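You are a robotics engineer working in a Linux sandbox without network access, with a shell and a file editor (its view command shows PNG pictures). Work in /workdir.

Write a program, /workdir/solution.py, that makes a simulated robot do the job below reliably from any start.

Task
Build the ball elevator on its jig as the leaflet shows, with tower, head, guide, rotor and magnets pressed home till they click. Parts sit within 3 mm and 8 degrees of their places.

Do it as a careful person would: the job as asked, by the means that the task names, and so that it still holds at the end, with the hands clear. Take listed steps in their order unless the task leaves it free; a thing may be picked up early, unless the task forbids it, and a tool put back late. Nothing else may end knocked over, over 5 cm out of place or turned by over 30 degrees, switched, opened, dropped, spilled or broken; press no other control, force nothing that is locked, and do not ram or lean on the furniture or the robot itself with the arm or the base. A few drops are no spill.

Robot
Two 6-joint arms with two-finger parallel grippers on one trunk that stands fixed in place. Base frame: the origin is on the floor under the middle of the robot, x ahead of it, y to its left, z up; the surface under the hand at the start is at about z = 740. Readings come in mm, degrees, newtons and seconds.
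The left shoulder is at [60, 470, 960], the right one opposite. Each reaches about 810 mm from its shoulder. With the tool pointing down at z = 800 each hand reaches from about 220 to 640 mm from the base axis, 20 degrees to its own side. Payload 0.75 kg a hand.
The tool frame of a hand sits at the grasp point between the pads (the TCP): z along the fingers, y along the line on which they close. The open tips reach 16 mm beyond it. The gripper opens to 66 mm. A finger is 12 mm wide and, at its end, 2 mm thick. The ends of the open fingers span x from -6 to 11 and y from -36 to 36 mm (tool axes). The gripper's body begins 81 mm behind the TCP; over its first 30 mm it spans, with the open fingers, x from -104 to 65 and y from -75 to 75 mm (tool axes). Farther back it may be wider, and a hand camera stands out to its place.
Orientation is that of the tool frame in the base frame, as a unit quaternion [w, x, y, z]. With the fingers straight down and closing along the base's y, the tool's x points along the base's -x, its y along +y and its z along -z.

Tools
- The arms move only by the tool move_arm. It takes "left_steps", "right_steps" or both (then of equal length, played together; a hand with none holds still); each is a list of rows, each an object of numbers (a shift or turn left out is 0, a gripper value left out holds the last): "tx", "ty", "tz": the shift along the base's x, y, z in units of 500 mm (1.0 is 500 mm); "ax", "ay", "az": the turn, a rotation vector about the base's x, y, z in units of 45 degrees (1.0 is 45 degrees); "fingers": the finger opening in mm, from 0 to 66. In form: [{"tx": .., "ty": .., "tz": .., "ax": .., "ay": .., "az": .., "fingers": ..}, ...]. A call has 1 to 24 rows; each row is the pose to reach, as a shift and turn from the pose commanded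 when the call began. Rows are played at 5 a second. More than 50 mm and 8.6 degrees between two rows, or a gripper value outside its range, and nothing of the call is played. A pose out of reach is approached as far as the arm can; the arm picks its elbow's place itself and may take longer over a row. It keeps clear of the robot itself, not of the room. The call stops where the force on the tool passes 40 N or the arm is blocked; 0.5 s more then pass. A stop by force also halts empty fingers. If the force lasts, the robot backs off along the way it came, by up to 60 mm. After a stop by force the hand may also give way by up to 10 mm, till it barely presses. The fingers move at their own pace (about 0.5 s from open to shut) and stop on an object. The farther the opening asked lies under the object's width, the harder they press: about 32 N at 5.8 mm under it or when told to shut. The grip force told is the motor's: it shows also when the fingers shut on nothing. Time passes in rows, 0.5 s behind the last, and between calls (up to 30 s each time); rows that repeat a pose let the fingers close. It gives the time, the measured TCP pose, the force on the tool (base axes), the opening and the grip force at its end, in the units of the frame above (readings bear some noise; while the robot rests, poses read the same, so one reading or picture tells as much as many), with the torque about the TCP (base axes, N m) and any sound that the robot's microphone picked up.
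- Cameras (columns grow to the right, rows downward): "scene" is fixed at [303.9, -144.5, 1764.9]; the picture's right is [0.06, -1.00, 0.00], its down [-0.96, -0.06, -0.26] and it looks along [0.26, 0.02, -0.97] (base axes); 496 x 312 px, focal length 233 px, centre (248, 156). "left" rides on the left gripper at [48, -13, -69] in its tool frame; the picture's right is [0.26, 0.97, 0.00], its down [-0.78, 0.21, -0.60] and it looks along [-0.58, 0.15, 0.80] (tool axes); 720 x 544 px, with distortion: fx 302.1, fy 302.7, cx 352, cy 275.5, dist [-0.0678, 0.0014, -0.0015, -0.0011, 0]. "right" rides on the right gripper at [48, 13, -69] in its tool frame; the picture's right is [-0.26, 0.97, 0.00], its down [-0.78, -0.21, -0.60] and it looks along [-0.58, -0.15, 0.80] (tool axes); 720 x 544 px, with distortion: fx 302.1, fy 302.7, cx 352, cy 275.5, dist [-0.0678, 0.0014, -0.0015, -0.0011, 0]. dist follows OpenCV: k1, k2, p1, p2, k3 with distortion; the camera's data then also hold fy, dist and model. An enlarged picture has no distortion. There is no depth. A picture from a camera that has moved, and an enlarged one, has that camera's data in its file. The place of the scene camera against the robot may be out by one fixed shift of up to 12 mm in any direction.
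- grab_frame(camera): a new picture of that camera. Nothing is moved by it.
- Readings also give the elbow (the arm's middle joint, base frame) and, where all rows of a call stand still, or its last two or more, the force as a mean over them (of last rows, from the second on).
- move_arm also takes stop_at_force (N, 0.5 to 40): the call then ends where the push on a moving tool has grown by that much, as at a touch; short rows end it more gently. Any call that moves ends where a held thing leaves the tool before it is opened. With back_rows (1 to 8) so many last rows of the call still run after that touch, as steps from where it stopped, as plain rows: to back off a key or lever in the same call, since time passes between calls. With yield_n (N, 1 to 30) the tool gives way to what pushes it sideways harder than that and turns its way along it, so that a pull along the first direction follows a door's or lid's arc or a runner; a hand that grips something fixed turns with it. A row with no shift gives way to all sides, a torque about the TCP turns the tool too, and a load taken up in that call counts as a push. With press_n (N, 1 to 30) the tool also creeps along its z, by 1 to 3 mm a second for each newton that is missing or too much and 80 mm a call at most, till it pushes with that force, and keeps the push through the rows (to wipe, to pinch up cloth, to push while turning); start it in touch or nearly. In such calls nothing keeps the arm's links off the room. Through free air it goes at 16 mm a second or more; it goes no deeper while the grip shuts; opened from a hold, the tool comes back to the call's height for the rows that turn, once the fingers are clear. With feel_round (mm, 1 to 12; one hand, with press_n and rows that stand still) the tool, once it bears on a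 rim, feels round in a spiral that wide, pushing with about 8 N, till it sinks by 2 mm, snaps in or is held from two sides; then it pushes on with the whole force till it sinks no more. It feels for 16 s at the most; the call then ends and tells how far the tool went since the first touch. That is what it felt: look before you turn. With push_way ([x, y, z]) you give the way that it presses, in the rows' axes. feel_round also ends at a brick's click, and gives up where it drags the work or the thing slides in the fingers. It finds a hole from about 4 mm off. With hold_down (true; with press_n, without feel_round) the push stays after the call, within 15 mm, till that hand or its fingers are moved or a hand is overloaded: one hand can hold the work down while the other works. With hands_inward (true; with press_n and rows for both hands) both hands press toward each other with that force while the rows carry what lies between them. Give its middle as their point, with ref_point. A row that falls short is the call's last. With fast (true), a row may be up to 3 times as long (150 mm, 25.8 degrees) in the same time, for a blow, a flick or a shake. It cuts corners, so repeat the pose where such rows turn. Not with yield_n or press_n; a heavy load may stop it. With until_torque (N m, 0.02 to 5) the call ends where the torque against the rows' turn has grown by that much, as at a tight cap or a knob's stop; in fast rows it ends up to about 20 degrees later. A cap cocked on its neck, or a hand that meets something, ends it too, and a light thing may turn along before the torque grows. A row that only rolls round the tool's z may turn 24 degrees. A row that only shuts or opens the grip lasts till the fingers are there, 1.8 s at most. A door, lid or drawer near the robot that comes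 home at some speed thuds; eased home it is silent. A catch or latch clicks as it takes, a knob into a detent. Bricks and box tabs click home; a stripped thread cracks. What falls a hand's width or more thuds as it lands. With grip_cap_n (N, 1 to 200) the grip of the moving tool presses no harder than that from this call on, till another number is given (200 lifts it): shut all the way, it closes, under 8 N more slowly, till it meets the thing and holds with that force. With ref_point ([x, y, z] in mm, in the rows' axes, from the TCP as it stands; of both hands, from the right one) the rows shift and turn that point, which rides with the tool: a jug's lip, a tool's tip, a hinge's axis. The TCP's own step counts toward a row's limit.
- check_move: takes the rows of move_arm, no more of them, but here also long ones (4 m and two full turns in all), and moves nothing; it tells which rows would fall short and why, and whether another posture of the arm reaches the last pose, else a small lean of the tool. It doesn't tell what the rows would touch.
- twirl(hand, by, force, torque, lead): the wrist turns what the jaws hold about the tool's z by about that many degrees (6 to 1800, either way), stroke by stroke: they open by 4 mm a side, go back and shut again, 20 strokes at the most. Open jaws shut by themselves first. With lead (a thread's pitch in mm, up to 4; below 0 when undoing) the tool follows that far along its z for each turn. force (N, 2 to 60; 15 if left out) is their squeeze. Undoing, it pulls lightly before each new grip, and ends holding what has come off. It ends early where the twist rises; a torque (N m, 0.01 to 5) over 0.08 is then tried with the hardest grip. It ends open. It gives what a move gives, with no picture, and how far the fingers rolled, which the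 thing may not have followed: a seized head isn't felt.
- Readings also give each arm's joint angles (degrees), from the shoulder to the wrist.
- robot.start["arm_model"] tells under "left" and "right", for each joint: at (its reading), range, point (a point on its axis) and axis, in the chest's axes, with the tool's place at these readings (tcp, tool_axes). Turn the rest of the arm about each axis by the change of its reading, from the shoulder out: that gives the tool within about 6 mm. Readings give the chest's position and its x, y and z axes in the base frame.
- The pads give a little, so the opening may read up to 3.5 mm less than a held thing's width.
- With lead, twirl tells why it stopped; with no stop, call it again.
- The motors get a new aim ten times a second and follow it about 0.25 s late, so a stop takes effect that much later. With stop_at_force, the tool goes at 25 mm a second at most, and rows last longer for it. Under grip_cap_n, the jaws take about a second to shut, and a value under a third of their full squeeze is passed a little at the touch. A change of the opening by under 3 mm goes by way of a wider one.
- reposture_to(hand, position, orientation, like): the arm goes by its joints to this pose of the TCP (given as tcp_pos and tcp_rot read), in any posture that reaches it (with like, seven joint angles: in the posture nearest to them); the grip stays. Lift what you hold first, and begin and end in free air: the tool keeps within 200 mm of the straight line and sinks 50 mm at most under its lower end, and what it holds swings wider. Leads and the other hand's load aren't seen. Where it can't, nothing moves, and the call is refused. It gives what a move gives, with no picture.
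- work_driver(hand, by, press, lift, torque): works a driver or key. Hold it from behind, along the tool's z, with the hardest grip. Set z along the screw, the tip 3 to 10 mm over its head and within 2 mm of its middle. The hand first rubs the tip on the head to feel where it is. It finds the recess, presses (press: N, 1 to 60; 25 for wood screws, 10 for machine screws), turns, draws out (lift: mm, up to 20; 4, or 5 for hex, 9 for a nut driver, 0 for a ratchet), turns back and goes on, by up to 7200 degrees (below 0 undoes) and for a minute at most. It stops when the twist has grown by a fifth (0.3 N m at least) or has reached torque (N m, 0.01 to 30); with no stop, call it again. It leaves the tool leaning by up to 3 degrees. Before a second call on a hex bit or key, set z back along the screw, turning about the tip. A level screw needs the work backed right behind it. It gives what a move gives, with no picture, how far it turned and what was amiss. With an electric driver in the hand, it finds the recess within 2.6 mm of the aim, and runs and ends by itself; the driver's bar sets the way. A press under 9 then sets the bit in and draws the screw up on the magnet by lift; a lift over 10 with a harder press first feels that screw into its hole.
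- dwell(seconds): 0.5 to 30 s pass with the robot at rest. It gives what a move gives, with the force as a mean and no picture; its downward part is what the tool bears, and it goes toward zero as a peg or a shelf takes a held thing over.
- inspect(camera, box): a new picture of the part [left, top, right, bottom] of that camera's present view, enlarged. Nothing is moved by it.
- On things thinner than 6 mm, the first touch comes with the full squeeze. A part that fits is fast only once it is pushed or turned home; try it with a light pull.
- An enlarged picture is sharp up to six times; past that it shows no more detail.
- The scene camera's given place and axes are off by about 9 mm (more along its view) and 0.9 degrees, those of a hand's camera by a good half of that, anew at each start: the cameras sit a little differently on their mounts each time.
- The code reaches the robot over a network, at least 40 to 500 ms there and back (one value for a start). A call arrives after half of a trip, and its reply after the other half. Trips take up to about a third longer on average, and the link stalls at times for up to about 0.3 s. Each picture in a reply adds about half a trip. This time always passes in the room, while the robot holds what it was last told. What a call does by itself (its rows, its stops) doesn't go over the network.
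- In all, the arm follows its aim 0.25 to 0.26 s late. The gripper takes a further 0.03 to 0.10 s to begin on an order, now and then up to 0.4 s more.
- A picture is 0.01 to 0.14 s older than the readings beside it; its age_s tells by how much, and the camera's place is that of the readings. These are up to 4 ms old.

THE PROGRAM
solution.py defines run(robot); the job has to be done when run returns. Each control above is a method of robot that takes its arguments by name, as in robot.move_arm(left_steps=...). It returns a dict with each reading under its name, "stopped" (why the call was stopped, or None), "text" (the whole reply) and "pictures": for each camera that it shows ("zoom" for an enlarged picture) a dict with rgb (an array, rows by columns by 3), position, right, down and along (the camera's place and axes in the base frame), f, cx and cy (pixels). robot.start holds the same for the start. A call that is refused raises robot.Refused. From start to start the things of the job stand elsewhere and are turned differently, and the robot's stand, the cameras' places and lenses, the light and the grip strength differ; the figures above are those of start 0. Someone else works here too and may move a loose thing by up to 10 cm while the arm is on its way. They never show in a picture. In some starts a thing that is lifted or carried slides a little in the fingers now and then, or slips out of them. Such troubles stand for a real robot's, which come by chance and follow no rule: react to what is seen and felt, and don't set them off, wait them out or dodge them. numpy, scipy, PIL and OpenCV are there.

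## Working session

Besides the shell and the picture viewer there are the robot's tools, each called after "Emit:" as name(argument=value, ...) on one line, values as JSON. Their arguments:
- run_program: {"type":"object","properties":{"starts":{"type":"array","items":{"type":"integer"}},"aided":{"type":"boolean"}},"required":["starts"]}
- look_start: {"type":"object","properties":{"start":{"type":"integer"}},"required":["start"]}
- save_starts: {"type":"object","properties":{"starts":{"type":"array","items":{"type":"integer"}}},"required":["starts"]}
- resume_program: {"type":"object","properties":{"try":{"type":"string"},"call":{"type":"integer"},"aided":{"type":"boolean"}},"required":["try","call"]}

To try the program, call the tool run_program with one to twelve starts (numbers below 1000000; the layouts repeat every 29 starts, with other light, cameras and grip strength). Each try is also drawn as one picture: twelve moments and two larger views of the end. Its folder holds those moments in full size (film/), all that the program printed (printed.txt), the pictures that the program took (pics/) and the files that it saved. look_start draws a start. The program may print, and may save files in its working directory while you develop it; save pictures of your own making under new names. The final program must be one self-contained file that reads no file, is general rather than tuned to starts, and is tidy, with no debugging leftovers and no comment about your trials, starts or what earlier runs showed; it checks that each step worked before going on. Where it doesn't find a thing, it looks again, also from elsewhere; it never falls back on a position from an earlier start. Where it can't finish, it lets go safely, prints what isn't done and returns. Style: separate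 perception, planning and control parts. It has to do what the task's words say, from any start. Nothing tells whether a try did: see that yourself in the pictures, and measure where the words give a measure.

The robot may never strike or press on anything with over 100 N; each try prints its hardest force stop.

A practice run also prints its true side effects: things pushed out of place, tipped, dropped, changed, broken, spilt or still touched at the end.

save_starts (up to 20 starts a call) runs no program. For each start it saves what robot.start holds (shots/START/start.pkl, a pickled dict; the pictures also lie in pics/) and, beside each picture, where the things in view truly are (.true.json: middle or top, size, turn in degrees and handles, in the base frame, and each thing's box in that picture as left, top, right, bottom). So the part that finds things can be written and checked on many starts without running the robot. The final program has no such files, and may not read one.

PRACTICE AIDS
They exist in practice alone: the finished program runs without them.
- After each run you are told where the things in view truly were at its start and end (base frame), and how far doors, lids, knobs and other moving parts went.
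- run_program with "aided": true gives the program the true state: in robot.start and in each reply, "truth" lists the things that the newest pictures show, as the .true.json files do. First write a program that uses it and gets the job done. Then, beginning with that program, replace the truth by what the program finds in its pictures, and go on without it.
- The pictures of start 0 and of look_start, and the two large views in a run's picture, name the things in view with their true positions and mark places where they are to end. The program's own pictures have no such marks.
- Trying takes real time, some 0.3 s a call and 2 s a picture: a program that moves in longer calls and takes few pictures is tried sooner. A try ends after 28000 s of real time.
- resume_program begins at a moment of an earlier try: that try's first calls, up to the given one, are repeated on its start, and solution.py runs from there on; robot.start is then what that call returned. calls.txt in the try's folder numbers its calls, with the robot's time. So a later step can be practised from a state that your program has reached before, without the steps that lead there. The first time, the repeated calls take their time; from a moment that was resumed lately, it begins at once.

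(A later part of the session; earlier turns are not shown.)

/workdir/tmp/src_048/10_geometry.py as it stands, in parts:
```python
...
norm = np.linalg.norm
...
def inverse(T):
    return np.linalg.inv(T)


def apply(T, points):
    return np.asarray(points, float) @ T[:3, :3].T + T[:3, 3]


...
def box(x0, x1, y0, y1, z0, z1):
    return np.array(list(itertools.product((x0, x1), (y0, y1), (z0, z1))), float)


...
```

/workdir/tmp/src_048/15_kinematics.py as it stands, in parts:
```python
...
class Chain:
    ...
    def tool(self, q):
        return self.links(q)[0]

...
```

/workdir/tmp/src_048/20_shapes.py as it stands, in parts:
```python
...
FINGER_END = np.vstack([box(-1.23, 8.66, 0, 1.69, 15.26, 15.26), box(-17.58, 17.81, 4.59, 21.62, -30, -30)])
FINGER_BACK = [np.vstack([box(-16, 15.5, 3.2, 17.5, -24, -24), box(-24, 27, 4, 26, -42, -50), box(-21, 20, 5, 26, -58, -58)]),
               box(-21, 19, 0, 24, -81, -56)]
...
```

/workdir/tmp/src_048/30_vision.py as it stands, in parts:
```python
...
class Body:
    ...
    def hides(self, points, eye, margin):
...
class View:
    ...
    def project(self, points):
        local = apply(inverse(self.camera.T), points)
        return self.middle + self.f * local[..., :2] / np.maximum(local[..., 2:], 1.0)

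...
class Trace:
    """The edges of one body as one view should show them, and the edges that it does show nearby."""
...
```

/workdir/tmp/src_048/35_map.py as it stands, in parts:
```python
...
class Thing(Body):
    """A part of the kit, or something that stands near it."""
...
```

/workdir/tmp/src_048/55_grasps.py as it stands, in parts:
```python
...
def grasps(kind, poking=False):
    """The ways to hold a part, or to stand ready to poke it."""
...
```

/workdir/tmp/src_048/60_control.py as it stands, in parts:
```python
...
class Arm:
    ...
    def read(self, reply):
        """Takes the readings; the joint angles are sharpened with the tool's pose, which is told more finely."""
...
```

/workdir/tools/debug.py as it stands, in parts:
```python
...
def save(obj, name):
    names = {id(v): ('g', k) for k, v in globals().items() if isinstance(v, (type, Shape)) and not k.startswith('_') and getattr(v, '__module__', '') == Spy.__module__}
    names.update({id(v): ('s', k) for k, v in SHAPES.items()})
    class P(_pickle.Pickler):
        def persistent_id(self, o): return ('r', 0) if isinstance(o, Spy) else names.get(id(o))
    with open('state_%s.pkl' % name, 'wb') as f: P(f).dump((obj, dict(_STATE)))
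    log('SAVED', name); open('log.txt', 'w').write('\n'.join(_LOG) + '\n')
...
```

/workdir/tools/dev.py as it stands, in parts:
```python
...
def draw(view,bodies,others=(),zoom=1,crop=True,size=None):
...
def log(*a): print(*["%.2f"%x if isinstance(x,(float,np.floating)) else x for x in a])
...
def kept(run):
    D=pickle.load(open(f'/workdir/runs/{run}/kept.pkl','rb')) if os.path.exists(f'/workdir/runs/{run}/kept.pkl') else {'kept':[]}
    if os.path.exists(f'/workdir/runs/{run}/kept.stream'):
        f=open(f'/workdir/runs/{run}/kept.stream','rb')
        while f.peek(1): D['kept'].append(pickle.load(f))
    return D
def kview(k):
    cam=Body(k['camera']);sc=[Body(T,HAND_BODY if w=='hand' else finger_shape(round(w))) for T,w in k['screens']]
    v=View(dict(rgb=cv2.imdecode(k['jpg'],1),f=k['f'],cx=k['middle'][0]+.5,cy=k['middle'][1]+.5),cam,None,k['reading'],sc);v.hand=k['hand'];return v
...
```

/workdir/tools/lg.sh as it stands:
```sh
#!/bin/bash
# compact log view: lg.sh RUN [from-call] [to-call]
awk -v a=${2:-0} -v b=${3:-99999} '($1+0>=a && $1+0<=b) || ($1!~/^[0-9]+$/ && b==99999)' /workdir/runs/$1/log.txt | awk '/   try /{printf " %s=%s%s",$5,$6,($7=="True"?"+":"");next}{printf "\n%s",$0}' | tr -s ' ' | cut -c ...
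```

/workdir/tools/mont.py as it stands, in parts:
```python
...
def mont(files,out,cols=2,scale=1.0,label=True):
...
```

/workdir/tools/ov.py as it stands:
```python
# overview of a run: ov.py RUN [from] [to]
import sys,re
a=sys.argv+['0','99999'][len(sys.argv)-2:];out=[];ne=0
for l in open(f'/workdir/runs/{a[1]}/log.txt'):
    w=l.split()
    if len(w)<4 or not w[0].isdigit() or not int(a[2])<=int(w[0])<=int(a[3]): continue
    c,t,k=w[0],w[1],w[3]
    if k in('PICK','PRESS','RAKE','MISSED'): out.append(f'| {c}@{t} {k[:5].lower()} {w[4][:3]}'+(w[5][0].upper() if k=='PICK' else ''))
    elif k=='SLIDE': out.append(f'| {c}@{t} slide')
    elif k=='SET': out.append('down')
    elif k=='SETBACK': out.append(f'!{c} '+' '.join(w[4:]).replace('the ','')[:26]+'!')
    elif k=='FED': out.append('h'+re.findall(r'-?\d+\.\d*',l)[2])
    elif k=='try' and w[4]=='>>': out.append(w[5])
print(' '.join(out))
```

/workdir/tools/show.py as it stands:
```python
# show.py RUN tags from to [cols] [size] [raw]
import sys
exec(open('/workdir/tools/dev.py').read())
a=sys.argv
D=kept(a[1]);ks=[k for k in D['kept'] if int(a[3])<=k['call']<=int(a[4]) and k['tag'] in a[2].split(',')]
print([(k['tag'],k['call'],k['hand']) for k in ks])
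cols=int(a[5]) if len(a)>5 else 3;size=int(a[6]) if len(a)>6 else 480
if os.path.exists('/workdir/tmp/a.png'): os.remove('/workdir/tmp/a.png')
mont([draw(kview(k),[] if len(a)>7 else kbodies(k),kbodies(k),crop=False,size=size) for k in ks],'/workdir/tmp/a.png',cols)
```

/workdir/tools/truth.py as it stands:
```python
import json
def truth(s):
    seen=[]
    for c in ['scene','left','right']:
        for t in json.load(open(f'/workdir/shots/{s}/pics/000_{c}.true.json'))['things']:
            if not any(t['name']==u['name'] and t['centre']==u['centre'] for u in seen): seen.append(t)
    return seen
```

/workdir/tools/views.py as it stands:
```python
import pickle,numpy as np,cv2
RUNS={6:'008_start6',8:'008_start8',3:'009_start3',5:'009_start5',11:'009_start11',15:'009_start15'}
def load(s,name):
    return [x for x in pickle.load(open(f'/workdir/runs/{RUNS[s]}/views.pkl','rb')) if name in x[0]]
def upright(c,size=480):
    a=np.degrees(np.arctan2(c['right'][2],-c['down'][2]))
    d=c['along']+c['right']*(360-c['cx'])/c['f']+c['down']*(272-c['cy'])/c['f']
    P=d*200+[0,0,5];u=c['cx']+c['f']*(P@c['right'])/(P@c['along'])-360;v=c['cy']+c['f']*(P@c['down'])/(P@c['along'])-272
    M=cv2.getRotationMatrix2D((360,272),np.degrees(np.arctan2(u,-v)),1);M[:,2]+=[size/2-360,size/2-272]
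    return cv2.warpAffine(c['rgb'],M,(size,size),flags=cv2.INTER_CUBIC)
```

```bash
cd /workdir; export OMP_NUM_THREADS=1; python3 tools/show.py 048_start19 line 424 449 3 420 >/dev/null; cp tmp/a.png tmp/b.png; W=330 tools/lg.sh 048_start69 700 1135 | grep -v "SAVED\|glance\|poses\|jig"
```

```text
 705 1203 98 audit 4 rot 98 z-0.1 0.1/1 mot -1 z-0.2 0.2/2 cov 96 z0.0 0.6/2 gui 88 z-0.3 0.4/1 foo 86 z-0.0 0.4/1 tow 86 z0.1 0.2/1 hea 84 z0.6 0.6/1
 705 1203 102 route magnet 2.72 1.63 32.69 best [1.2 inf] [2.91 inf]
 705 1203 102 PICK magnet left [ 0.94 0. -0.34] [0. 1. 0.] 10
 715 1223 102 gripped magnet 8.40 10 [ 0.17 -0.03 -0.22 -0.04 -0.07 -0.17] q=93
 717 1226 102 hold magnet 8.40 [-0.3 -0.1 -0.3 0. -0. -0.1]
 717 1226 102 SET DOWN [373.9 224.08 744.83] q=92
 719 1232 102 hold magnet 8.40 [ 0. -0. -0.1 0. 0.1 -0. ] 0N=6.8/0.2 0N=5.5/0.2 0N=4.3/0.3 0N=4.3/0.5 2N=4.3/0.8
 735 1260 103 pinpoint magnet 0.93 [0.2, 0.15] [375.32 223.79 744. ] rise -1.19
 735 1260 105 route magnet 3.50 0.55 2.94 best [0.5 inf] [2.9 inf]
 735 1260 105 PICK magnet left [-0.34 0. -0.94] [0. 1. 0.] 10
 745 1281 105 gripped magnet 8.40 10 [ 0.12 0. -0.02 0.18 0.02 0.02] q=0 q=36/49
 747 1283 106 hold magnet 8.40 [ 0.8 -0.5 -1.8 0.4 7.6 0.1]
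 747 1283 108 SET DOWN [375. 225. 744.] q=48 q=46/53
 749 1288 108 hold magnet 8.40 [-0. -0. -0.1 0.1 -0.5 -0. ] 0N=7.8/1.8 0N=7.8/1.6 2N=7.7/1.0
 762 1310 109 pinpoint magnet 0.88 [0.2, 0.15] [374.18 227.32 744. ] rise -0.25
 762 1310 111 route magnet 3.60 0.65 2.95 best [0.5 inf] [2.9 inf]
 762 1310 111 PICK magnet left [-0.34 0. -0.94] [0. 1. 0.] 10
 772 1329 111 gripped magnet 8.40 10 [ 0.2 0.14 0.37 -0.05 -0.07 -0.27] q=0 q=36/51
 774 1331 112 hold magnet 8.40 [ 0.3 -0.5 -2. 0.4 8.1 0.1]
 774 1331 114 SET DOWN [375. 225. 744.] q=0 q=56/57 0N=8.6/1.9 0N=7.6/0.4 0N=7.5/0.5 2N=7.4/0.5
 790 1359 115 pinpoint magnet 0.87 [0.2, 0.15] [375.94 227.07 744. ] rise -0.43
 790 1359 118 route magnet 3.70 0.75 2.95 best [0.5 inf] [2.9 inf]
 790 1359 118 PICK magnet left [-0.34 0. -0.94] [0. 1. 0.] 10
 802 1382 118 gripped magnet 8.40 10 [-0.12 0.19 0.02 0.06 0.01 -0.09] q=0 q=36/24 q=0 q=36/60
 807 1393 120 hold magnet 8.40 [-1. -1. 4.3 0.7 10.7 0.2]
 809 1393 120 line up 0.84 [-0.6 0.2 0.1] q=33 q=36/45
 813 1404 121 hold magnet 8.40 [ 2.4 0.5 -8.7 0.4 -1.9 0. ]
 816 1404 121 line up 0.83 [-0.5 -0.3 -0.1] [ 0.4 0.3 -3.8 0.3 -1.5 -0. ] ma2=28 ma0=50 ma1=67
 816 1404 121 STEADY tower 1.41 [-0.87 0. -0.5 ] [ 0. 0. 36.]
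 821 1418 122 line up 0.88 [-0.2 0.3 0.2] t=-.4,.2,.8
 825 1424 123 line up 0.91 [-0.4 0.3 -0. ] t=-.7,-.3,.4
 829 1431 123 gripped tower 41.20 42 [ 0.76 0.32 -0.43 -0.03 0.15 0.3 ]
 831 1431 123 line up 0.85 [ 0.1 -0.2 0.1] t=-.3,.1,-1.0 e=-.5,.7,.8 e=-.7,1.2,.2 e=-.6,1.8,-.5 t=-.8,-.6,-.8 t=-.8,-.5,-.1 t=-.7,.4,-.0 t=-1.2,-.1,-.1 t=-1.1,.1,.4 e=-1.8,-.6,.2 e=-1.7,-.3,-.9 e=-2.2,-1.0,-3.2 0N=1.9/2.6/-0.1 0N=1.1/2.2/-0.1 0N=0.5/2.3/0.0 0N=0.3/2.4/0.0 2N=-0.8/2.8/-0.0 2N=-1.9/3.1/0.0 2N=-2.7/3.1/0.0 2N=-2.9/
 859 1471 124 line up 0.76 [-0.5 0.1 -0.1] 
 859 1471 124 FED magnet [-3.4 -2.5 -2.9 -0.8 -0.5 2.4] 4 0 0N=-3.7/4.6/-0.1
 863 1474 124 line up 0.81 [-0.3 0.2 -0.1] 
 863 1474 124 FED magnet [-2.6 -3.4 -2.3 -1.4 -0.2 3.1] 4 0 q=72
 865 1477 124 hold magnet 8.40 [ 0.1 -0.1 -0. 0.8 0.1 0.2]
 867 1477 125 line up 0.83 [ 0.3 -0.1 -0.4] t=15.9,3.4,-2.7
 870 1484 125 >> left joints allow a turn about the tool's z of: [30.0, -310.0]
 870 1484 125 >> stops so far: 1, the hardest at 40 N
 870 1484 125 >> stopped in row 6 (left hand): the force on the tool passed its limit at 40 N (the readings are from after the stop); the commanded pose is now the measured one
 875 1492 125 SETBACK stopped in row 6 (left hand): the force on the tool passed its limit at 40 N (the readings are from after the stop); the commanded pose is now the measured one
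 891 1530 128 audit 4 rot 100 z0.9 0.9/1 mot -1 z-1.2 1.2/8 cov 94 z0.1 0.3/2 gui 95 z-0.2 0.3/1 foo 96 z-0.2 0.5/1 tow 81 z0.2 0.2/1 hea 81 z1.8 1.9/7
 891 1530 130 SET DOWN [375. 225. 744.] q=38 q=36/43
 893 1537 131 hold magnet 8.40 [ 1. 1. -7.5 -0.9 -1.2 -0.2] 0N=13.9/2.3 2N=13.3/2.7 2N=11.9/2.8 2N=11.7/2.8
 908 1563 132 pinpoint magnet 0.87 [0.2, 0.15] [377.86 223.26 744. ] rise -0.21
 908 1563 132 PRESS head [1.34 1.2 ]
 912 1571 133 line up 0.90 [0.8 0.1 0.3] t=-1.4,-.3,1.2 t=.0,.5,.1
 917 1578 133 line up 0.91 [ 0.4 -0.7 0. ] t=-1.5,-1.4,1.7 t=-.6,.2,.4
 922 1588 133 gripped head 39.20 40.15 [ 0.44 -0.22 -0.48 -0.07 -0.06 0.16] 0N=1.0/0.7 2N=0.9/0.8 4N=0.1/0.8 4N=-0.1/0.7 7N=-0.4/0.7 11N=-0.4/0.5 15N=-0.5/0.3 16N=-0.5/0.2 >>=POP
 940 1616 135 audit 3 rot 96 z0.3 0.3/1 mot -1 z-0.4 0.4/3 cov 89 z-0.2 0.9/3 gui 96 z0.0 0.3/1 foo 90 z-0.1 0.5/1 tow 82 z0.2 0.4/1 hea 78 z0.7 0.7/2
 940 1616 135 PRESS tower [inf 1.4]
 945 1627 136 line up 0.87 [ 0.1 -0.2 0. ] t=-.7,.5,1.1
 949 1633 137 line up 0.90 [-0.3 -0.2 0.3] t=-.4,.4,.6 >>=SNAP
 953 1640 137 gripped tower 41.20 42 [ 0.1 -0.08 -0.55 0.14 -0.08 -0.02] 0N=-0.4/0.1 2N=-0.5/0.1 4N=-0.6/0.4 7N=-0.7/0.5 10N=-0.8/0.5
 965 1659 138 audit 4 rot 95 z0.5 0.5/1 mot -1 z-0.4 0.4/3 cov 94 z0.1 0.7/3 gui 90 z-0.6 1.5/3 foo 87 z-0.0 0.3/1 tow 84 z0.2 0.2/1 hea 80 z0.7 0.7/2
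 965 1659 142 route magnet 3.84 0.85 2.99 best [0.5 inf] [2.93 inf]
 965 1659 142 PICK magnet left [-0.34 0. -0.94] [0. 1. 0.] 10
 977 1685 142 gripped magnet 8.40 10 [-0.19 1.45 -0.22 -0.33 -0.16 -0.26] q=0 q=36/41 q=0 q=36/46
 981 1694 145 hold magnet 8.40 [-1. -1.2 5.2 1.5 13.6 0.5]
 983 1694 145 line up 0.85 [ 0.3 -0.7 0.3] q=24 q=36/33
 990 1706 148 line up 0.83 [-0.2 -1.1 0.4] [-0.5 0.8 2.9 -0.3 0. 0. ] ma2=11 ma0=33 ma1=39
 990 1706 148 STEADY tower 1.42 [-0.87 0. -0.5 ] [ 0. 0. 36.]
 995 1721 149 line up 0.86 [-0.2 -0.4 -0.1] t=-.1,.8,1.1
 999 1727 150 line up 0.89 [-0.2 -0.3 0.1] t=.0,.7,-.5
1003 1734 150 gripped tower 41.20 42 [ 0.3 -0.22 0.45 0.09 0.1 -0.09]
1006 1736 151 line up 0.82 [-0.3 -1.2 0.2] 
1007 1739 151 >> left joints allow a turn about the tool's z of: [30.0, -310.0]
1007 1739 151 >> stops so far: 2, the hardest at 40 N
1007 1739 151 >> stopped in row 6 (left hand): the force on the tool passed its limit at 40 N (the readings are from after the stop); the commanded pose is now the measured one
1012 1747 151 SETBACK stopped in row 6 (left hand): the force on the tool passed its limit at 40 N (the readings are from after the stop); the commanded pose is now the measured one
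1028 1785 154 audit 4 rot 99 z0.2 0.3/1 mot -1 z-0.3 0.4/4 cov 97 z0.0 0.4/1 gui 92 z-0.1 0.2/1 foo 94 z-0.1 0.4/1 tow 78 z0.1 0.1/1 hea 81 z0.8 0.8/2
1028 1785 159 SET DOWN [375. 225. 744.] q=22 q=36/30 0N=5.5/2.0 0N=3.5/2.2 0N=3.3/1.3 2N=3.4/0.5
1044 1819 161 pinpoint magnet 0.89 [0.2, 0.15] [376.43 227.16 744. ] rise -0.00
1044 1819 164 route magnet 4.47 1.53 2.94 best [0.5 inf] [2.94 inf]
1044 1819 164 PICK magnet left [-0.5 0. -0.87] [0. 1. 0.] 10
1054 1839 165 gripped magnet 8.40 10 [-0.07 -0.2 -0.67 0.05 -0.14 0.12] q=0 q=36/37 q=0 q=36/47
1059 1850 167 hold magnet 8.40 [ 3.2 -0.2 -3.3 -0. -26.3 -0. ]
1061 1850 167 line up 0.86 [0.1 0.8 0.3] q=23 q=36/36
1067 1859 169 line up 0.90 [-0.4 0.8 0.1] [ 1.3 -1.8 1. -1.5 1. -0. ] co2=30 ma2=19 ma0=31 ma1=29
1067 1859 169 STEADY tower 1.42 [-0.87 0. -0.5 ] [ 0. 0. 36.]
1072 1870 170 line up 0.74 [0.1 1. 0.2] co1=38 t=-.8,.5,1.2
1076 1876 171 line up 0.76 [0.1 1.1 0.3] t=-.0,-.1,-.1
1080 1884 171 gripped tower 41.20 42 [-0.04 0.31 0.03 -0.04 -0.06 0.21]
1083 1885 171 line up 0.84 [-0.2 0.8 0.1] t=.1,.6,.8 t=.7,-.4,-.3 t=1.2,-.8,-.7 t=.3,.1,.2 e=-.9,.2,-.1 e=-2.2,.4,-.8 e=-2.9,.4,-1.1 t=-.5,-1.1,-.7 t=-.1,.5,-.0 e=.1,.1,.0 e=-.9,.3,-1.0 e=-1.8,.4,-2.6 0N=3.5/2.0/-0.1 0N=3.5/2.0/-0.1 2N=3.4/2.2/-0.2 3N=3.1/2.0/-0.2 3N=3.1/2.0/-0.2
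1103 1914 172 line up 0.81 [-0.7 0.7 0.1] 
1103 1914 172 FED magnet [-2.6 -0.8 2.7 0.2 -0.3 0. ] 5 1 q=-2 q=36/27
1107 1916 173 line up 0.93 [-0.4 0.6 -0.2] t=-.4,-.2,-.5 e=.2,.7,.1 e=-.8,.3,-.3 e=-.2,-.7,-3.6 0N=2.2/1.0/0.1 0N=1.8/0.9/0.1 2N=1.8/1.1/0.1 3N=1.5/0.6/0.1 3N=1.2/0.4/0.1
1120 1934 173 line up 0.80 [-1.1 0.9 0.2] 
1120 1934 173 FED magnet [ 0.2 -1.1 0.9 0.2 -0. 0.4] 5 1 0N=1.5/0.3/0.1 2N=1.5/0.1/0.0 4N=1.4/0.1/0.1
1126 1940 174 line up 0.79 [-1.2 1. -0. ] 
1126 1940 174 FED magnet [-0.1 -1.1 0.8 -0. 0.4 0.4] 5 1 q=0 q=36/52
1128 1943 175 hold magnet 8.40 [ 0.5 -1.5 -1.1 0.1 -24. 0.7]
1130 1943 175 line up 0.88 [-1.1 0.8 -0.1] 
1133 1951 175 SETBACK the magnet has turned in the fingers
```

View /workdir/tmp/b.png

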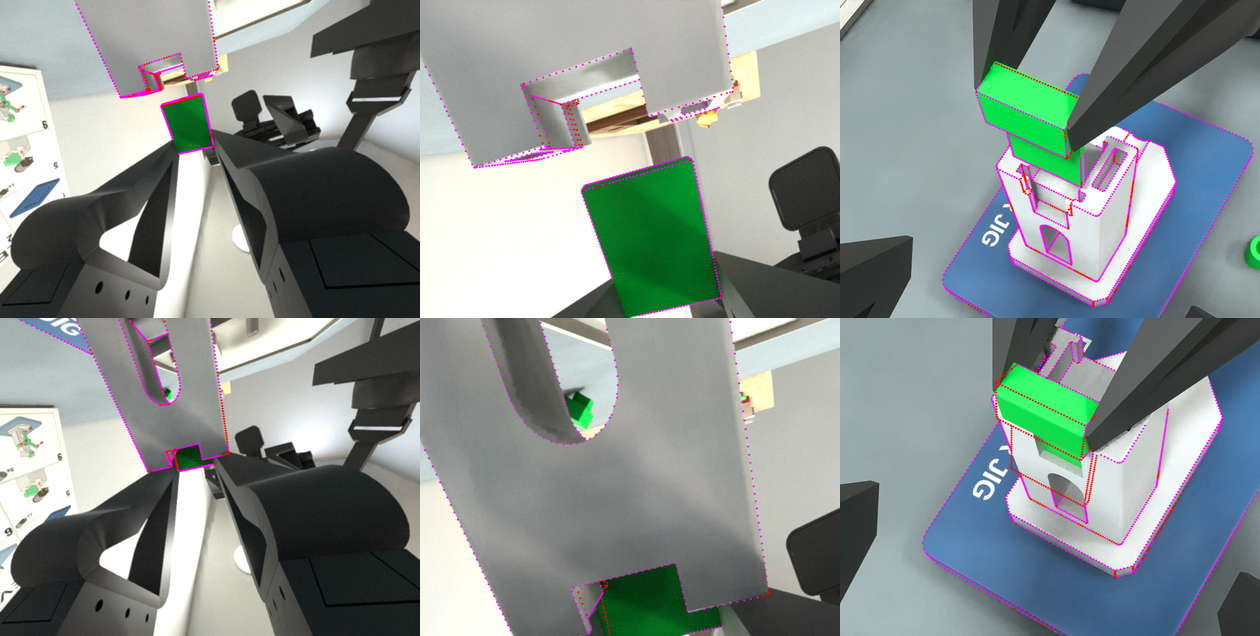

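```bash
cd /workdir; export OMP_NUM_THREADS=1; python3 tools/show.py 048_start69 hold,glance 716 816 5 300 >/dev/null; cp tmp/a.png tmp/b.png;  python3 tools/show.py 048_start69 hold 716 816 5 300 raw >/dev/null; for s in 20 21 23 24 26 27 62; do echo "== $s"; python3 tools/ov.py 048_start$s 2>&1 | cut -c1-1500; done
```

```text
== 20
| 177@376 slide | 220@452 pick fooR h0.5 | 269@528 pick towR SNAP h-0.2 | 322@614 pick covR down | 356@680 pick covL h-0.1 | 408@758 pick motR h0.3 | 454@825 pick heaR SNAP h-0.7 | 500@903 pick guiL down | 531@964 pick guiR SNAP h-0.1 | 575@1040 pick rotL SNAP h0.7 | 638@1141 pick magL SNAP h-1.1 | 700@1246 pick magL SNAP h-1.8 | 761@1352 pick magL SNAP h-2.4
== 21
| 176@359 slide | 220@437 pick fooR h1.2 | 267@510 pick towR SNAP h-0.5 | 309@577 pick covR down | 343@640 pick covL h19.7 h-0. | 431@769 pick motR h-0. | 486@850 pick heaR SNAP h0.3 | 530@920 pick guiL down | 562@975 pick guiL SNAP h0.2 | 604@1048 pick rotL SNAP h-0.3 | 664@1140 pick magL down | 692@1194 pick magL down | 719@1243 pick magL down | 748@1294 pick magL down | 780@1347 pick magL down | 807@1396 pick magL down | 834@1443 pick magL down | 862@1492 pick magL down | 889@1539 pick magL down | 916@1588 pick magL down | 944@1640 pick magL down | 971@1691 pick magL down | 1000@1743 pick magL down | 1031@1799 pick magL down | 1058@1848 pick magL down | 1086@1899 pick magL down | 1113@1948 pick magL SNAP h-2.3 | 1175@2046 pick magL SNAP h-1.3 | 1232@2137 pick magL SNAP h-1.9
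== 23
| 165@338 slide | 211@423 pick fooR !223 stopped in row 8 (right ha! | 250@500 pick fooR h1.1 | 299@577 pick towR down | 329@628 pick towL SNAP h0.4 | 378@709 pick covR down | 410@768 pick covL h0.4 | 457@830 pick motR h1.3 | 516@912 pick heaR SNAP h0.1 | 560@978 pick guiL down | 592@1041 pick guiR SNAP h-0.3 | 630@1100 pick rotL SNAP h-1.2 | 691@1188 pick magR down | 721@1251 pick magL SNAP h-3.2 | 785@1351 pick magL SNAP h-3.5 | 851@1456 pick magL SNAP h-5.
== 24
| 171@431 pick fooR h0.4 | 220@535 pick towR SNAP h0.4 | 262@626 rake cov | 285@680 pick covR down | 315@748 pick covR h-0.1 | 365@836 pick motR h7.9 h8. h0.4 | 463@1014 pick heaR SNAP h0.6 | 508@1101 pick guiR down | 547@1191 pick guiL SNAP h0.1 | 590@1285 pick rotL down | 620@1346 pick rotR SNAP h-1.6 | 682@1467 pick magR SNAP h-2.9 | 747@1599 pick magL down | 777@1669 pick magR SNAP h-4.6 | 838@1794 pick magL down | 868@1862 pick magR SNAP h-3.5
== 26
| 176@410 slide | 219@493 pick fooR h0.4 | 266@575 pick towR SNAP h0.4 | 307@642 pick covR h0.1 | 376@755 pick motR | 381@767 misse mot | 387@782 pick motR h0.3 | 431@848 pick heaR down | 460@908 pick heaL SNAP h0.4 | 504@984 pick guiL down | 538@1049 pick guiL SNAP h-0.4 | 580@1126 pick rotL | 584@1136 misse rot | 590@1148 pick rotL down | 618@1209 pick rotR SNAP h-2.3 | 679@1314 pick magL down | 710@1384 pick magR SNAP h-3. | 771@1493 pick magL down | 801@1562 pick magR h6.7 SNAP h-2.4 | 879@1690 pick magR SNAP h-4.5
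== 27
| 177@426 slide | 222@510 pick fooR h0.8 | 271@594 pick towR SNAP h0.8 | 312@664 pick covR h-0.3 | 361@751 pick motR h7.9 h-0. | 446@894 pick heaR down | 482@972 pick heaL SNAP h0.7 | 527@1051 pick guiR SNAP h-0.4 | 566@1126 pick rotR SNAP h0.1 | 630@1245 pick magR SNAP h-3.2 | 698@1371 pick magR SNAP h-3.4 | 761@1490 pick magL down | 795@1565 pick magR h6.8 SNAP h-2.
== 62
| 167@397 pick towR down | 200@473 pick fooR down | 231@533 pick fooR h0.8 | 278@611 pick towR down | 305@661 pick towL SNAP h-1.3 | 351@751 pick covR h-0.4 | 403@837 pick motR h-0.1 | 452@922 pick heaR SNAP h0.8 | 498@997 pick guiL SNAP h0.6 | 535@1056 pick rotL down | 564@1115 pick rotR SNAP h-2.2 | 627@1226 pick magL down | 661@1309 pick magR h-1.7 h0.2 h5.9 h3.4 SNAP h-2.8 | 792@1519 press hea POP SNAP | 815@1563 pick magL down | 845@1629 pick magR h1.5 h1.3 h0.5 h0.5 h0.8 !977 magnet didn't go in! down | 1012@1922 press hea | 1045@1990 pick magR SNAP h-3.5 | 1108@2110 pick magR SNAP h-3.8
```

View /workdir/tmp/b.png

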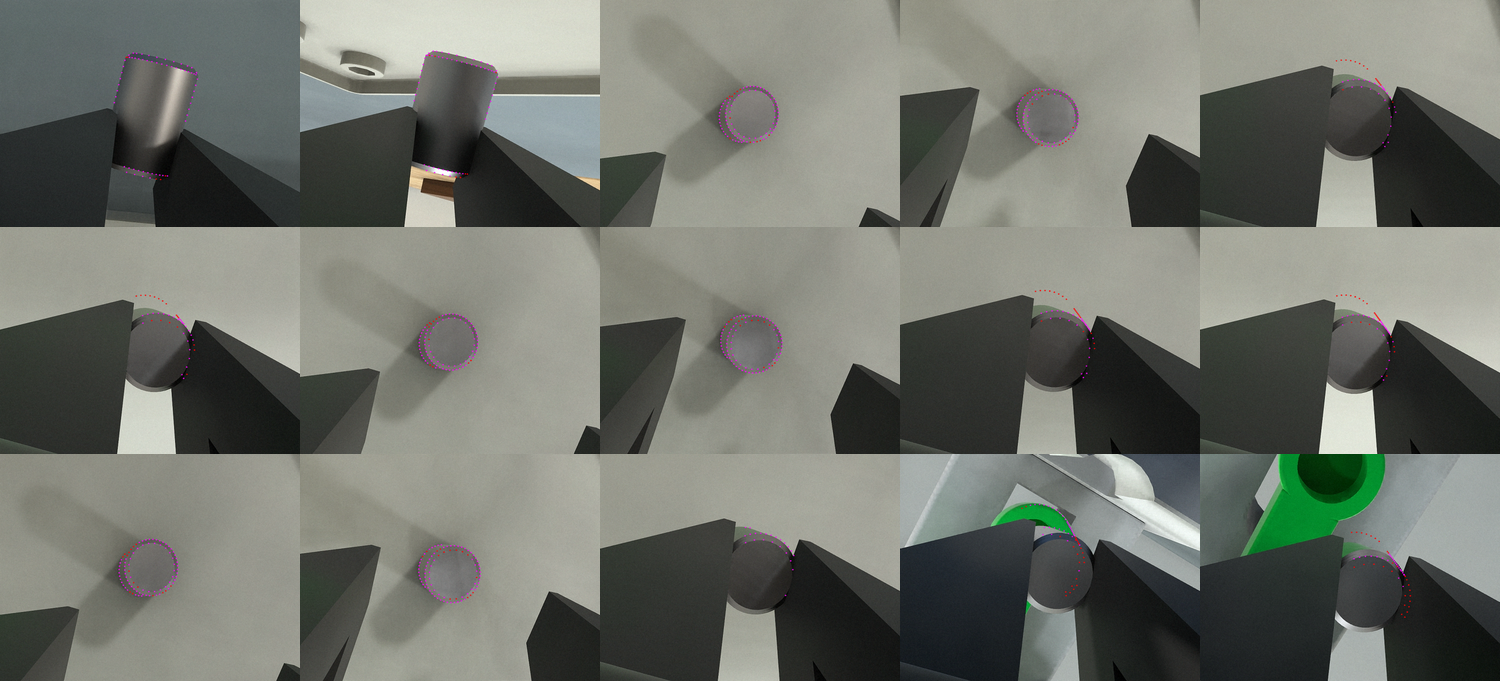

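```bash
cd /workdir; sed -n 1,215p src/30_vision.py; grep -n "^def quality" -A14 src/*.py; W=200 tools/lg.sh 048_start21 664 750 | grep -v "SAVED\|glance\|poses\|jig"
```

```text
# ======================================================================================================
# Perception: fitting shapes to the edges in pictures
# ======================================================================================================

class Body:
    """Something with a pose, and mostly a shape. One that is mounted on another moves with it."""

    def __init__(self, T, shape=None, on=None):
        self.local, self.shape, self.on = np.array(T, float), shape, on

    @property
    def T(self):
        return self.local if self.on is None else self.on.T @ self.local

    @property
    def centre(self):
        return apply(self.T, self.shape.centre)

    @property
    def pieces(self):
        T = self.T
        return [apply(T, piece) for piece in self.shape.pieces]

    def chain(self):
        return [self] + ([] if self.on is None else self.on.chain())

    def distance(self, points):
        return self.shape.distance(apply(inverse(self.T), points))

    def hides(self, points, eye, margin):
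        back = inverse(self.T)
        points, eye = apply(back, points), apply(back, eye)
        off_line = norm(np.cross(unit(points - eye), self.shape.centre - eye), axis=1)
        hidden = off_line < self.shape.radius + margin
        if hidden.any():
            hidden[hidden] = self.shape.blocks(points[hidden], eye, margin)
        return hidden


class View:
    """A picture without distortion, and the camera (a Body: x right, y down, z along) that took it."""

    def __init__(self, picture, camera, limb=None, reading=None, screens=()):
        """The limb carried the camera and read these joint angles; the screens are the robot's parts in the way."""
        self.rgb, self.f, self.camera = np.ascontiguousarray(picture["rgb"]), float(picture["f"]), camera
        self.limb, self.reading, self.screens = limb, reading, list(screens)
        self.middle = np.array([picture["cx"], picture["cy"]], float) - 0.5
        self.size = np.array(self.rgb.shape[1::-1])
        self.layers = {}

    @property
    def eye(self):
        return self.camera.T[:3, 3]

    def through(self, camera):
        """The same picture, taken to come from another camera."""
        return View(dict(rgb=self.rgb, f=self.f, cx=self.middle[0] + 0.5, cy=self.middle[1] + 0.5), camera)

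    def project(self, points):
        local = apply(inverse(self.camera.T), points)
        return self.middle + self.f * local[..., :2] / np.maximum(local[..., 2:], 1.0)

    def shows(self, pixels, border=3):
        return ((pixels > border) & (pixels < self.size - 1 - border)).all(-1)

    def rays(self, pixels):
        flat = (np.asarray(pixels, float) - self.middle) / self.f
        return unit(np.insert(flat, 2, 1, axis=-1)) @ self.camera.T[:3, :3].T

    def on_level(self, pixels, z):
        rays = self.rays(pixels)
        return self.eye + rays * (z - self.eye[2]) / np.minimum(rays[..., 2:], -0.02)

    def tint(self, colour):
        """How surely each pixel has this colour, from 0 to 1."""
        if colour not in self.layers:
            r, g, b = cv2.split(cv2.GaussianBlur(self.rgb, (0, 0), 0.7).astype(np.float32))
            if colour == "green":
                tint = (g - np.maximum(r, b) - 4) / (g + 15) * 3.2 - 0.2
            elif colour == "blue":
                tint = np.minimum((b - r - 3) / (b + 15) * 4 - 1.0, (b - g) / (b + 15) * 8 - 0.4)
            else:
                tint = np.minimum((np.minimum(r, 1.3 * g) - b - 4) / (r + 15) * 4 - 0.8, (r - g + 6) / 8)
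            self.layers[colour] = np.clip(tint, 0, 1)
        return self.layers[colour]

    def slopes(self, level):
        """The colour gradients along the columns and rows, in the picture made 2 ** level times smaller."""
        if level not in self.layers:
            image = self.rgb
            for _ in range(level):
                image = cv2.pyrDown(image)
            image = cv2.GaussianBlur(image.astype(np.float32), (0, 0), 0.6 if level else 0.9)
            self.layers[level] = [cv2.Sobel(image, -1, *order, scale=0.125) for order in ((1, 0), (0, 1))]
        return self.layers[level]

    def cover(self, pieces, grow=0):
        """The pixels that these convex pieces (base frame) cover, and so many more round them."""
        mask = np.zeros(self.size[::-1], np.uint8)
        for piece in pieces:
            if ((piece - self.eye) @ self.camera.T[:3, 2]).max() > 5:
                hull = cv2.convexHull(np.int32(np.rint(np.clip(self.project(piece), -2e4, 2e4))))
                cv2.fillConvexPoly(mask, hull, 1)
        return cv2.dilate(mask, disc(grow)) > 0

    def forget(self):
        self.layers = {}


def disc(radius):
    return cv2.getStructuringElement(cv2.MORPH_ELLIPSE, (2 * round(radius) + 1,) * 2)


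def sample(image, pixels):
    pixels = np.asarray(pixels, np.float32)
    return cv2.remap(image, pixels[..., 0], pixels[..., 1], cv2.INTER_LINEAR, borderMode=cv2.BORDER_REPLICATE)


SWELL = 0.05   # mm by which a whole outline may seem too wide or too narrow
HUES = {"green": np.float32([-0.6, 1, -0.4]), "blue": np.float32([-1, 0.25, 0.55]),
        "black": np.float32([-0.33, -0.33, -0.33])}


class Trace:
    """The edges of one body as one view should show them, and the edges that it does show nearby."""

    def __init__(self, view, body, others=(), most=400):
        self.view, self.body = view, body
        T, eye = body.T, view.eye
        shown = view.shows(view.project(apply(T, body.shape.edges[0])))
        points, ways, outwards, rim = body.shape.outline(apply(inverse(T), eye), shown, most)
        world = apply(T, points)
        self.whole = len(points) / max(shown.mean(), 1e-3)
        seen = np.abs((unit(world - eye) * (ways @ T[:3, :3].T)).sum(1)) < 0.97
        for other in view.screens + list(others):
            if other is not body and seen.any():
                margin = 0.8 if other.shape.colour == "black" else -0.05
                seen[seen] = ~other.hides(world[seen] + unit(eye - world[seen]) * 0.4, eye, margin)
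        self.points, self.rim, world = points[seen], rim[seen], world[seen]
        self.pixels = view.project(world)
        along = unit(view.project(world + 0.1 * ways[seen] @ T[:3, :3].T) - self.pixels)
        self.normals = along[:, ::-1] * (1, -1)
        out = view.project(world + 0.1 * outwards[seen] @ T[:3, :3].T) - self.pixels
        self.normals *= np.where((self.normals * out).sum(1) < 0, -1, 1)[:, None]
        self.scale = view.f / max(20.0, (body.centre - eye) @ view.camera.T[:3, 2])

    def __len__(self):
        return len(self.points)

    def search(self, reach):
        """Finds the three clearest edges within reach (pixels) across each point."""
        level = int(np.clip(np.ceil(np.log2(reach / 12)), 0, 3))
        steps = np.arange(-np.ceil(reach / 2 ** level) - 1, np.ceil(reach / 2 ** level) + 2)
        lines = self.pixels[:, None] / 2 ** level + steps[:, None] * self.normals[:, None]
        aside = self.normals[:, None, ::-1] * (1.5, -1.5)
        gx, gy = ((sample(g, lines - aside) + sample(g, lines + aside)) / 2 for g in self.view.slopes(level))
        nx, ny = np.float32(self.normals).T[:, :, None, None]
        across, along = gx * nx + gy * ny, gx * ny - gy * nx
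        strength = np.sqrt(np.einsum("ijk,ijk->ij", across, across) / 3)
        askew = np.sqrt(np.einsum("ijk,ijk->ij", along, along) / 3)
        trust = np.ones(len(self))
        hue = HUES.get(self.body.shape.colour)
        if hue is not None:
            strength[self.rim] = np.maximum(-across[self.rim] @ hue, 0)
            askew[self.rim] = np.abs(along[self.rim] @ hue)
            trust[~self.rim] = 0.6
        left, here, right = strength[:, :-2], strength[:, 1:-1], strength[:, 2:]
        clear = np.maximum(here - 1.5 * askew[:, 1:-1] - 0.5, 0) * (here >= left) * (here > right)
        best = np.argsort(-clear, axis=1)[:, :3]
        left, here, right, clear = (np.take_along_axis(a, best, 1) for a in (left, here, right, clear))
        offsets = (steps[best + 1] + 0.5 * (right - left) / np.maximum(2 * here - left - right, 1e-3)) * 2 ** level
        self.found = (self.pixels * self.normals).sum(1)[:, None] + np.where(clear > 0, offsets, 0)
        halo = (np.abs(best - best[:, :1]) < 5) & (here < 0.25 * here[:, :1])
        self.clarity = clear / (clear + 2.5) * ~halo
        self.trust = trust

    def misses(self, tolerance):
        """For each point the way (pixels) to the edge that suits it best, and how far that edge is believed."""
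        now = (self.view.project(apply(self.body.T, self.points)) * self.normals).sum(1)
        misses = self.found - now[:, None]
        belief = self.clarity * np.maximum(1 - (misses / tolerance) ** 2, 0) ** 2
        best = np.arange(len(self)), belief.argmax(1)
        return misses[best], belief[best]

    def weights(self, reach, share):
        """The misses and their weights in a fit that searched so far (mm) and admits that share of it."""
        miss, belief = self.misses(max(2.0, share * reach * self.scale))
        noise = 0.35 ** 2 + (max(0.05, 0.08 * reach) * self.scale) ** 2
        return miss, belief * self.trust / noise * min(1.0, 40 / len(self))

    def rates(self, body):
        """How fast each point crosses its edge, in pixels, as that body is nudged with it."""
        camera, world = self.view.camera.T, apply(self.body.T, self.points)
        local = apply(inverse(camera), world)
        depth = np.maximum(local[:, 2:], 1.0)
        inward = (self.normals * local[:, :2]).sum(1, keepdims=True) / depth
        T = body.T
        rate = np.hstack([self.normals, -inward]) * self.view.f / depth @ camera[:3, :3].T @ T[:3, :3]
        return np.hstack([rate, np.cross(apply(inverse(T), world), rate) * RAD])

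    def support(self, rim_only=False):
        """The share of the points that lie on an edge of the picture."""
        if len(self) < 8:
            return 0.0
        _, belief = self.misses(max(2.0, 0.45 * self.scale))
        weights = self.rim + 0.0 if rim_only else np.where(self.rim, 1.0, self.trust ** 3)
        return float(np.minimum(2.5 * belief, 1) @ weights / max(weights.sum(), 1))


class Tie:
    """What is known beforehand: a body's pose relative to another (or to the base frame), and how surely."""

    def __init__(self, body, spread, to=None, T=None, axes=None):
        """The spread is (mm, degrees), or six such numbers along and about the axes of a pose riding on the body."""
src/40_finding.py:233:def quality(view, body, others=()):
src/40_finding.py-234-    """How well the view bears out that the body is there, from 0 to 1."""
src/40_finding.py-235-    trace = Trace(view, body, others, 200)
src/40_finding.py-236-    if len(trace) < max(8, 0.3 * trace.whole):
src/40_finding.py-237-        return 0.0
src/40_finding.py-238-    trace.search(4)
src/40_finding.py-239-    score = (trace.support() + trace.support(True)) / 2
src/40_finding.py-240-    inside = view.cover(body.pieces)
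src/40_finding.py-241-    green = view.tint("green") > 0.45
src/40_finding.py-242-    if body.shape.colour == "green":
src/40_finding.py-243-        near = view.cover(body.pieces, min(12, 3 * trace.scale))
src/40_finding.py-244-        near &= ~view.cover([piece for other in view.screens + list(others) for piece in other.pieces
src/40_finding.py-245-                             if other is not body and other.shape.radius < 70 or other in view.screens])
src/40_finding.py-246-        return score * ((inside & green & near).sum() / max(1, ((inside | green) & near).sum())) ** 2
src/40_finding.py-247-    return score * (1 - max(0.0, green[inside].mean() - 0.2))

 664 1140 94 audit 4 mot -1 z-0.1 0.2/2 rot 97 z0.1 0.1/0 foo 83 z0.0 0.1/1 gui 88 z-0.3 0.3/1 tow 82 z0.1 0.2/0 cov 90 z0.1 0.5/1 hea 83 z0.3 0.4/0
 664 1140 97 route magnet 3.44 0.62 2.81 best [0.59 inf] [2.81 inf]
 664 1140 97 PICK magnet left [-0.34 0. -0.94] [0. 1. 0.] 10
 675 1164 97 gripped magnet 8.50 10 [-0.43 0.49 -0.6 0.05 -0.03 0.32] q=0 q=36/53
 677 1166 98 hold magnet 8.50 [ 1.5 -1.1 -3.3 0.1 -25.2 0.1]
 677 1166 99 SET DOWN [375. 225. 744.] q=61 q=57/95
 679 1173 100 hold magnet 8.50 [ 0.9 0.5 0.7 -0.1 25. -0.1] 0N=8.3/0.5 0N=8.1/0.5 2N=8.0/0.5
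 692 1194 100 pinpoint magnet 0.91 [0.2, 0.15] [375.55 224.59 744. ] rise -0.56
 692 1194 103 route magnet 3.47 0.65 2.81 best [0.51 inf] [2.81 inf]
 692 1194 103 PICK magnet left [-0.34 0. -0.94] [0. 1. 0.] 10
 703 1216 104 gripped magnet 8.50 10 [-0.48 0.15 -0.13 0.08 -0.07 0.31] q=-1 q=36/74
 705 1218 104 hold magnet 8.50 [ 1.7 -1.2 -5. 0.5 -12.3 0.2]
 705 1218 106 SET DOWN [375. 225. 744.] q=72
 707 1222 106 hold magnet 8.50 [-0. 0.1 -0.1 0. -0. 0. ] 0N=10.6/0.4 2N=10.4/1.1
 719 1243 106 pinpoint magnet 0.91 [0.2, 0.15] [372.3 220.84 744. ] rise -0.59
 719 1243 109 route magnet 3.57 0.75 2.81 best [0.51 inf] [2.81 inf]
 719 1243 109 PICK magnet left [-0.34 0. -0.94] [0. 1. 0.] 10
 731 1265 109 gripped magnet 8.50 10 [-0.34 -0.06 -0.12 0.12 -0.1 -0.02] q=-1 q=36/60
 733 1268 110 hold magnet 8.50 [ 2.3 -1.3 -6.5 -0.1 -11.3 -0. ]
 733 1268 111 SET DOWN [375. 225. 744.] q=68
 735 1272 112 hold magnet 8.50 [-0. -0.1 -0. 0. 0. 0. ] 0N=11.8/1.7 0N=11.7/1.9 2N=11.6/2.0
 748 1294 112 pinpoint magnet 0.91 [0.2, 0.15] [373.41 221.45 744. ] rise -0.30
 748 1294 115 route magnet 3.67 0.85 2.81 best [0.51 inf] [2.81 inf]
 748 1294 115 PICK magnet left [-0.34 0. -0.94] [0. 1. 0.] 10
```

```bash
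cd /workdir; export OMP_NUM_THREADS=1; cat > tmp/mq.py <<'E'
import glob,re,collections
D=collections.defaultdict(list)
for r in sorted(glob.glob('/workdir/runs/04[78]_*')):
    cur=None
    for l in open(r+'/log.txt'):
        if 'PICK' in l or 'PRESS' in l:
            cur=None
            if 'PICK magnet' in l:
                a=float(re.findall(r'\[\s*(-?[\d.]+)',l)[0]);cur=[r.split('start')[1]+l.split('magnet ')[1][0]];D[a].append(cur);n=0
        if cur is None: continue
        if 'try q' in l and '/' not in l.split()[-1] and n<3: cur.append(l.split()[-1]);n+=1
        if 'SET DOWN' in l: cur.append('D');cur=None
        elif 'SNAP' in l: cur.append('S')
        elif 'FED' in l: cur.append('f')
for a in sorted(D): print(a,' | '.join(' '.join(c) for c in D[a]))
E
python3 tmp/mq.py; cat > tmp/h1.py <<'E'
exec(open('/workdir/tools/dev.py').read())
H=grasps('magnet');ims=[]
for r,c,a in (('048_start69',747,-.34),('048_start69',1059,-.5),('048_start21',677,-.34)):
    k=[k for k in kept(r)['kept'] if k['tag']=='hold' and k['call']==c][0];v=kview(k);tool=v.screens[0].T
    g=H.tools[np.argmin(norm(H.tools[:,:3,2]-(a,0,-np.sqrt(1-a*a)),axis=1)+H.costs)]
    p=Thing('magnet',tool@inverse(g));t=Trace(v,p,[],200);print(len(t),t.whole,apply(inverse(tool),v.eye),[int(s.hides(apply(p.T,p.shape.skin),v.eye,.8).sum()) for s in v.screens],len(p.shape.skin))
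    ims.append(draw(v,[p],crop=False,size=420));v.screens=[];t=Trace(v,p,[],200);print(len(t),t.whole);ims.append(draw(v,[p],crop=False,size=420))
mont(ims,3).save('/workdir/tmp/a.png') if hasattr(mont(ims,3),'save') else None
E
timeout 100 python3 tmp/h1.py; cat tools/mont.py | head -12
```

```text
-1.0 41l 94 D
-0.94 40l 95 83 94
-0.87 38l -1 -2 64 f f f f f f
-0.5 33l 0 D | 33r -1 92 90 S f | 33r 90 94 93 f f f f f f f f D | 34l 30 D | 34l 0 D | 34l 0 D | 34l 0 D | 34l 0 D | 34l 0 D | 35r -1 71 68 f f f f f f D | 35r -1 64 72 f f D | 37l -1 23 0 S f | 39l 79 95 98 S f | 40l 91 97 95 S f | 46l 80 95 83 S f | 46l -1 97 97 S f | 20l 94 98 90 S f | 23l 0 97 92 S f | 24r 98 96 93 S f | 26r 97 96 85 S f | 27r 91 94 93 S f | 27r 94 89 99 S f | 62l -1 D | 62r -1 80 70 f f f f S f | 69l 0 0 23 f f f D | 69l 0 -1 0 D | 69l 0 -1 48 D
-0.34 37l 0 D | 37l 0 0 76 f f S f f f f f f D | 41l 97 94 97 S f | 46l 90 87 90 f S f | 21l 0 D | 21l -1 D | 21l -1 D | 21l -1 D | 21l 0 D | 21l 0 D | 21l -1 D | 21l 0 D | 21l 0 D | 21l 0 D | 21l -1 D | 21l 0 D | 21l 0 D | 21l -1 D | 21l 0 D | 21l 0 D | 21l 0 79 83 S f | 26r 93 95 95 S f | 69l 0 D | 69l 0 D | 69l 0 0 33 f f D | 69l 0 0 24 D
-0.17 34l 90 92 94 S f | 35r 94 99 99 S f | 35r 94 99 99 S f | 37l 89 94 92 S f | 39l | 41l 96 | 41l 96 91 98 | 20l 86 94 95 S f | 20l 89 92 93 S f | 21l 96 96 98 S f | 23r 90 D | 23l 91 84 88 S f | 24r 95 98 98 S f | 26r 93 95 93 f S f | 27l 93 D | 27r 96 88 93 f S f | 62r 96 91 95 S f
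0.17 33r 92 90 91 S f | 35l 96 D | 35l 72 D | 35l 82 D | 39l 94 94 93 S f | 24l 91 D | 24r 95 95 93 S f | 62r 93 93 95 f f f f f D
0.34 34l 94 94 96 S f | 39l 95 95 92 S f | 41l 96 93 94 S f | 23l 91 93 92 S f | 24l 93 D | 26l 93 D | 26l 89 D | 62r 89 93 95 S f
0.5 33l 97 D | 37l 97 97 96 S f | 21l 94 92 93 S f | 62l 96 D
0.64 33r 96 98 93 S f | 33r 86 D | 35r 98 86 96 S f
0.77 34l 95 91 95 S f
0.87 41l 94 94 94 f f f f f f f f f f f f f f f f D | 69l 93 D
0.94 69l 93 D
0.98 33r 93 94 95 f f f f f f f f f | 40l 92 93 94 f f f f f f f f f f f f f f f f D | 40l 91 91 90 f f f f f f f f f f f f f f f f D
23 124.0 [ 39.39 -15.69 -65.51] [33, 0, 0] 48
90 124.0
22 126.0 [ 39.26 -15.65 -65.31] [34, 0, 0] 48
92 126.0
48 124.0 [ 42.57 -11.73 -70.16] [21, 0, 0] 48
90 124.0
import sys
from PIL import Image, ImageDraw
def mont(files,out,cols=2,scale=1.0,label=True):
    ims=[Image.open(f).convert('RGB') if isinstance(f,str) else f for f in files]
    ims=[i.resize((int(i.width*scale),int(i.height*scale)),Image.LANCZOS) for i in ims]
    w=max(i.width for i in ims);h=max(i.height for i in ims)
    rows=(len(ims)+cols-1)//cols
    M=Image.new('RGB',(w*cols,h*rows))
    for k,i in enumerate(ims):
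        M.paste(i,((k%cols)*w,(k//cols)*h))
        if label and isinstance(files[k],str): ImageDraw.Draw(M).text(((k%cols)*w+3,(k//cols)*h+3),files[k].split('/')[-1],fill=(255,0,0))
    M.save(out)Traceback (most recent call last):
    format = EXTENSION[ext]
             ~~~~~~~~~^^^^^
KeyError: ''

The above exception was the direct cause of the following exception:

Traceback (most recent call last):
  File "/workdir/tmp/h1.py", line 8, in <module>
    mont(ims,3).save('/workdir/tmp/a.png') if hasattr(mont(ims,3),'save') else None
                                                      ~~~~^^^^^^^
  File "/workdir/tools/mont.py", line 12, in mont
    M.save(out)
    ~~~~~~^^^^^
ValueError: unknown file extension: 
```

```bash
cd /workdir; export OMP_NUM_THREADS=1; cat > tmp/h2.py <<'E'
exec(open('/workdir/tools/dev.py').read())
ims=[]
NEW=[np.vstack([box(-16, 15.5, 3.2, 17.5, -24, -24), box(-24, 22, 5, 26, -42, -50), box(-21, 20, 5, 26, -58, -58)])]
for r,c in (('048_start69',809),('048_start69',821),('047_start36',604),('048_start20',660)):
    k=[k for k in kept(r)['kept'] if k['tag']=='line' and k['call']>=c][0];v=kview(k);tool=v.screens[0].T;w=k['screens'][0][1]
    print(apply(inverse(tool),v.eye),w);img=(255*(v.rgb/255.)**.7).astype(np.uint8)
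    for P,col in ((FINGER_END,(0,255,255)),(FINGER_BACK[0],(255,0,0)),(NEW[0],(255,255,0))):
        for s in (1,-1): cv2.polylines(img,[cv2.convexHull(np.int32(v.project(apply(tool,(P+Y*w/2)*(1,s,1)))))],True,col,1,cv2.LINE_AA)
    ims.append(Image.fromarray(img))
mont(ims,'/workdir/tmp/a.png',2)
E
timeout 100 python3 tmp/h2.py
```

```text
[ 39.34 -15.65 -65.39] 8.8
[ 56.59  13.48 -70.8 ] 59.8
[ 47.9   19.59 -69.07] 12.8
[ 49.79 -10.95 -72.02] 8.8
```

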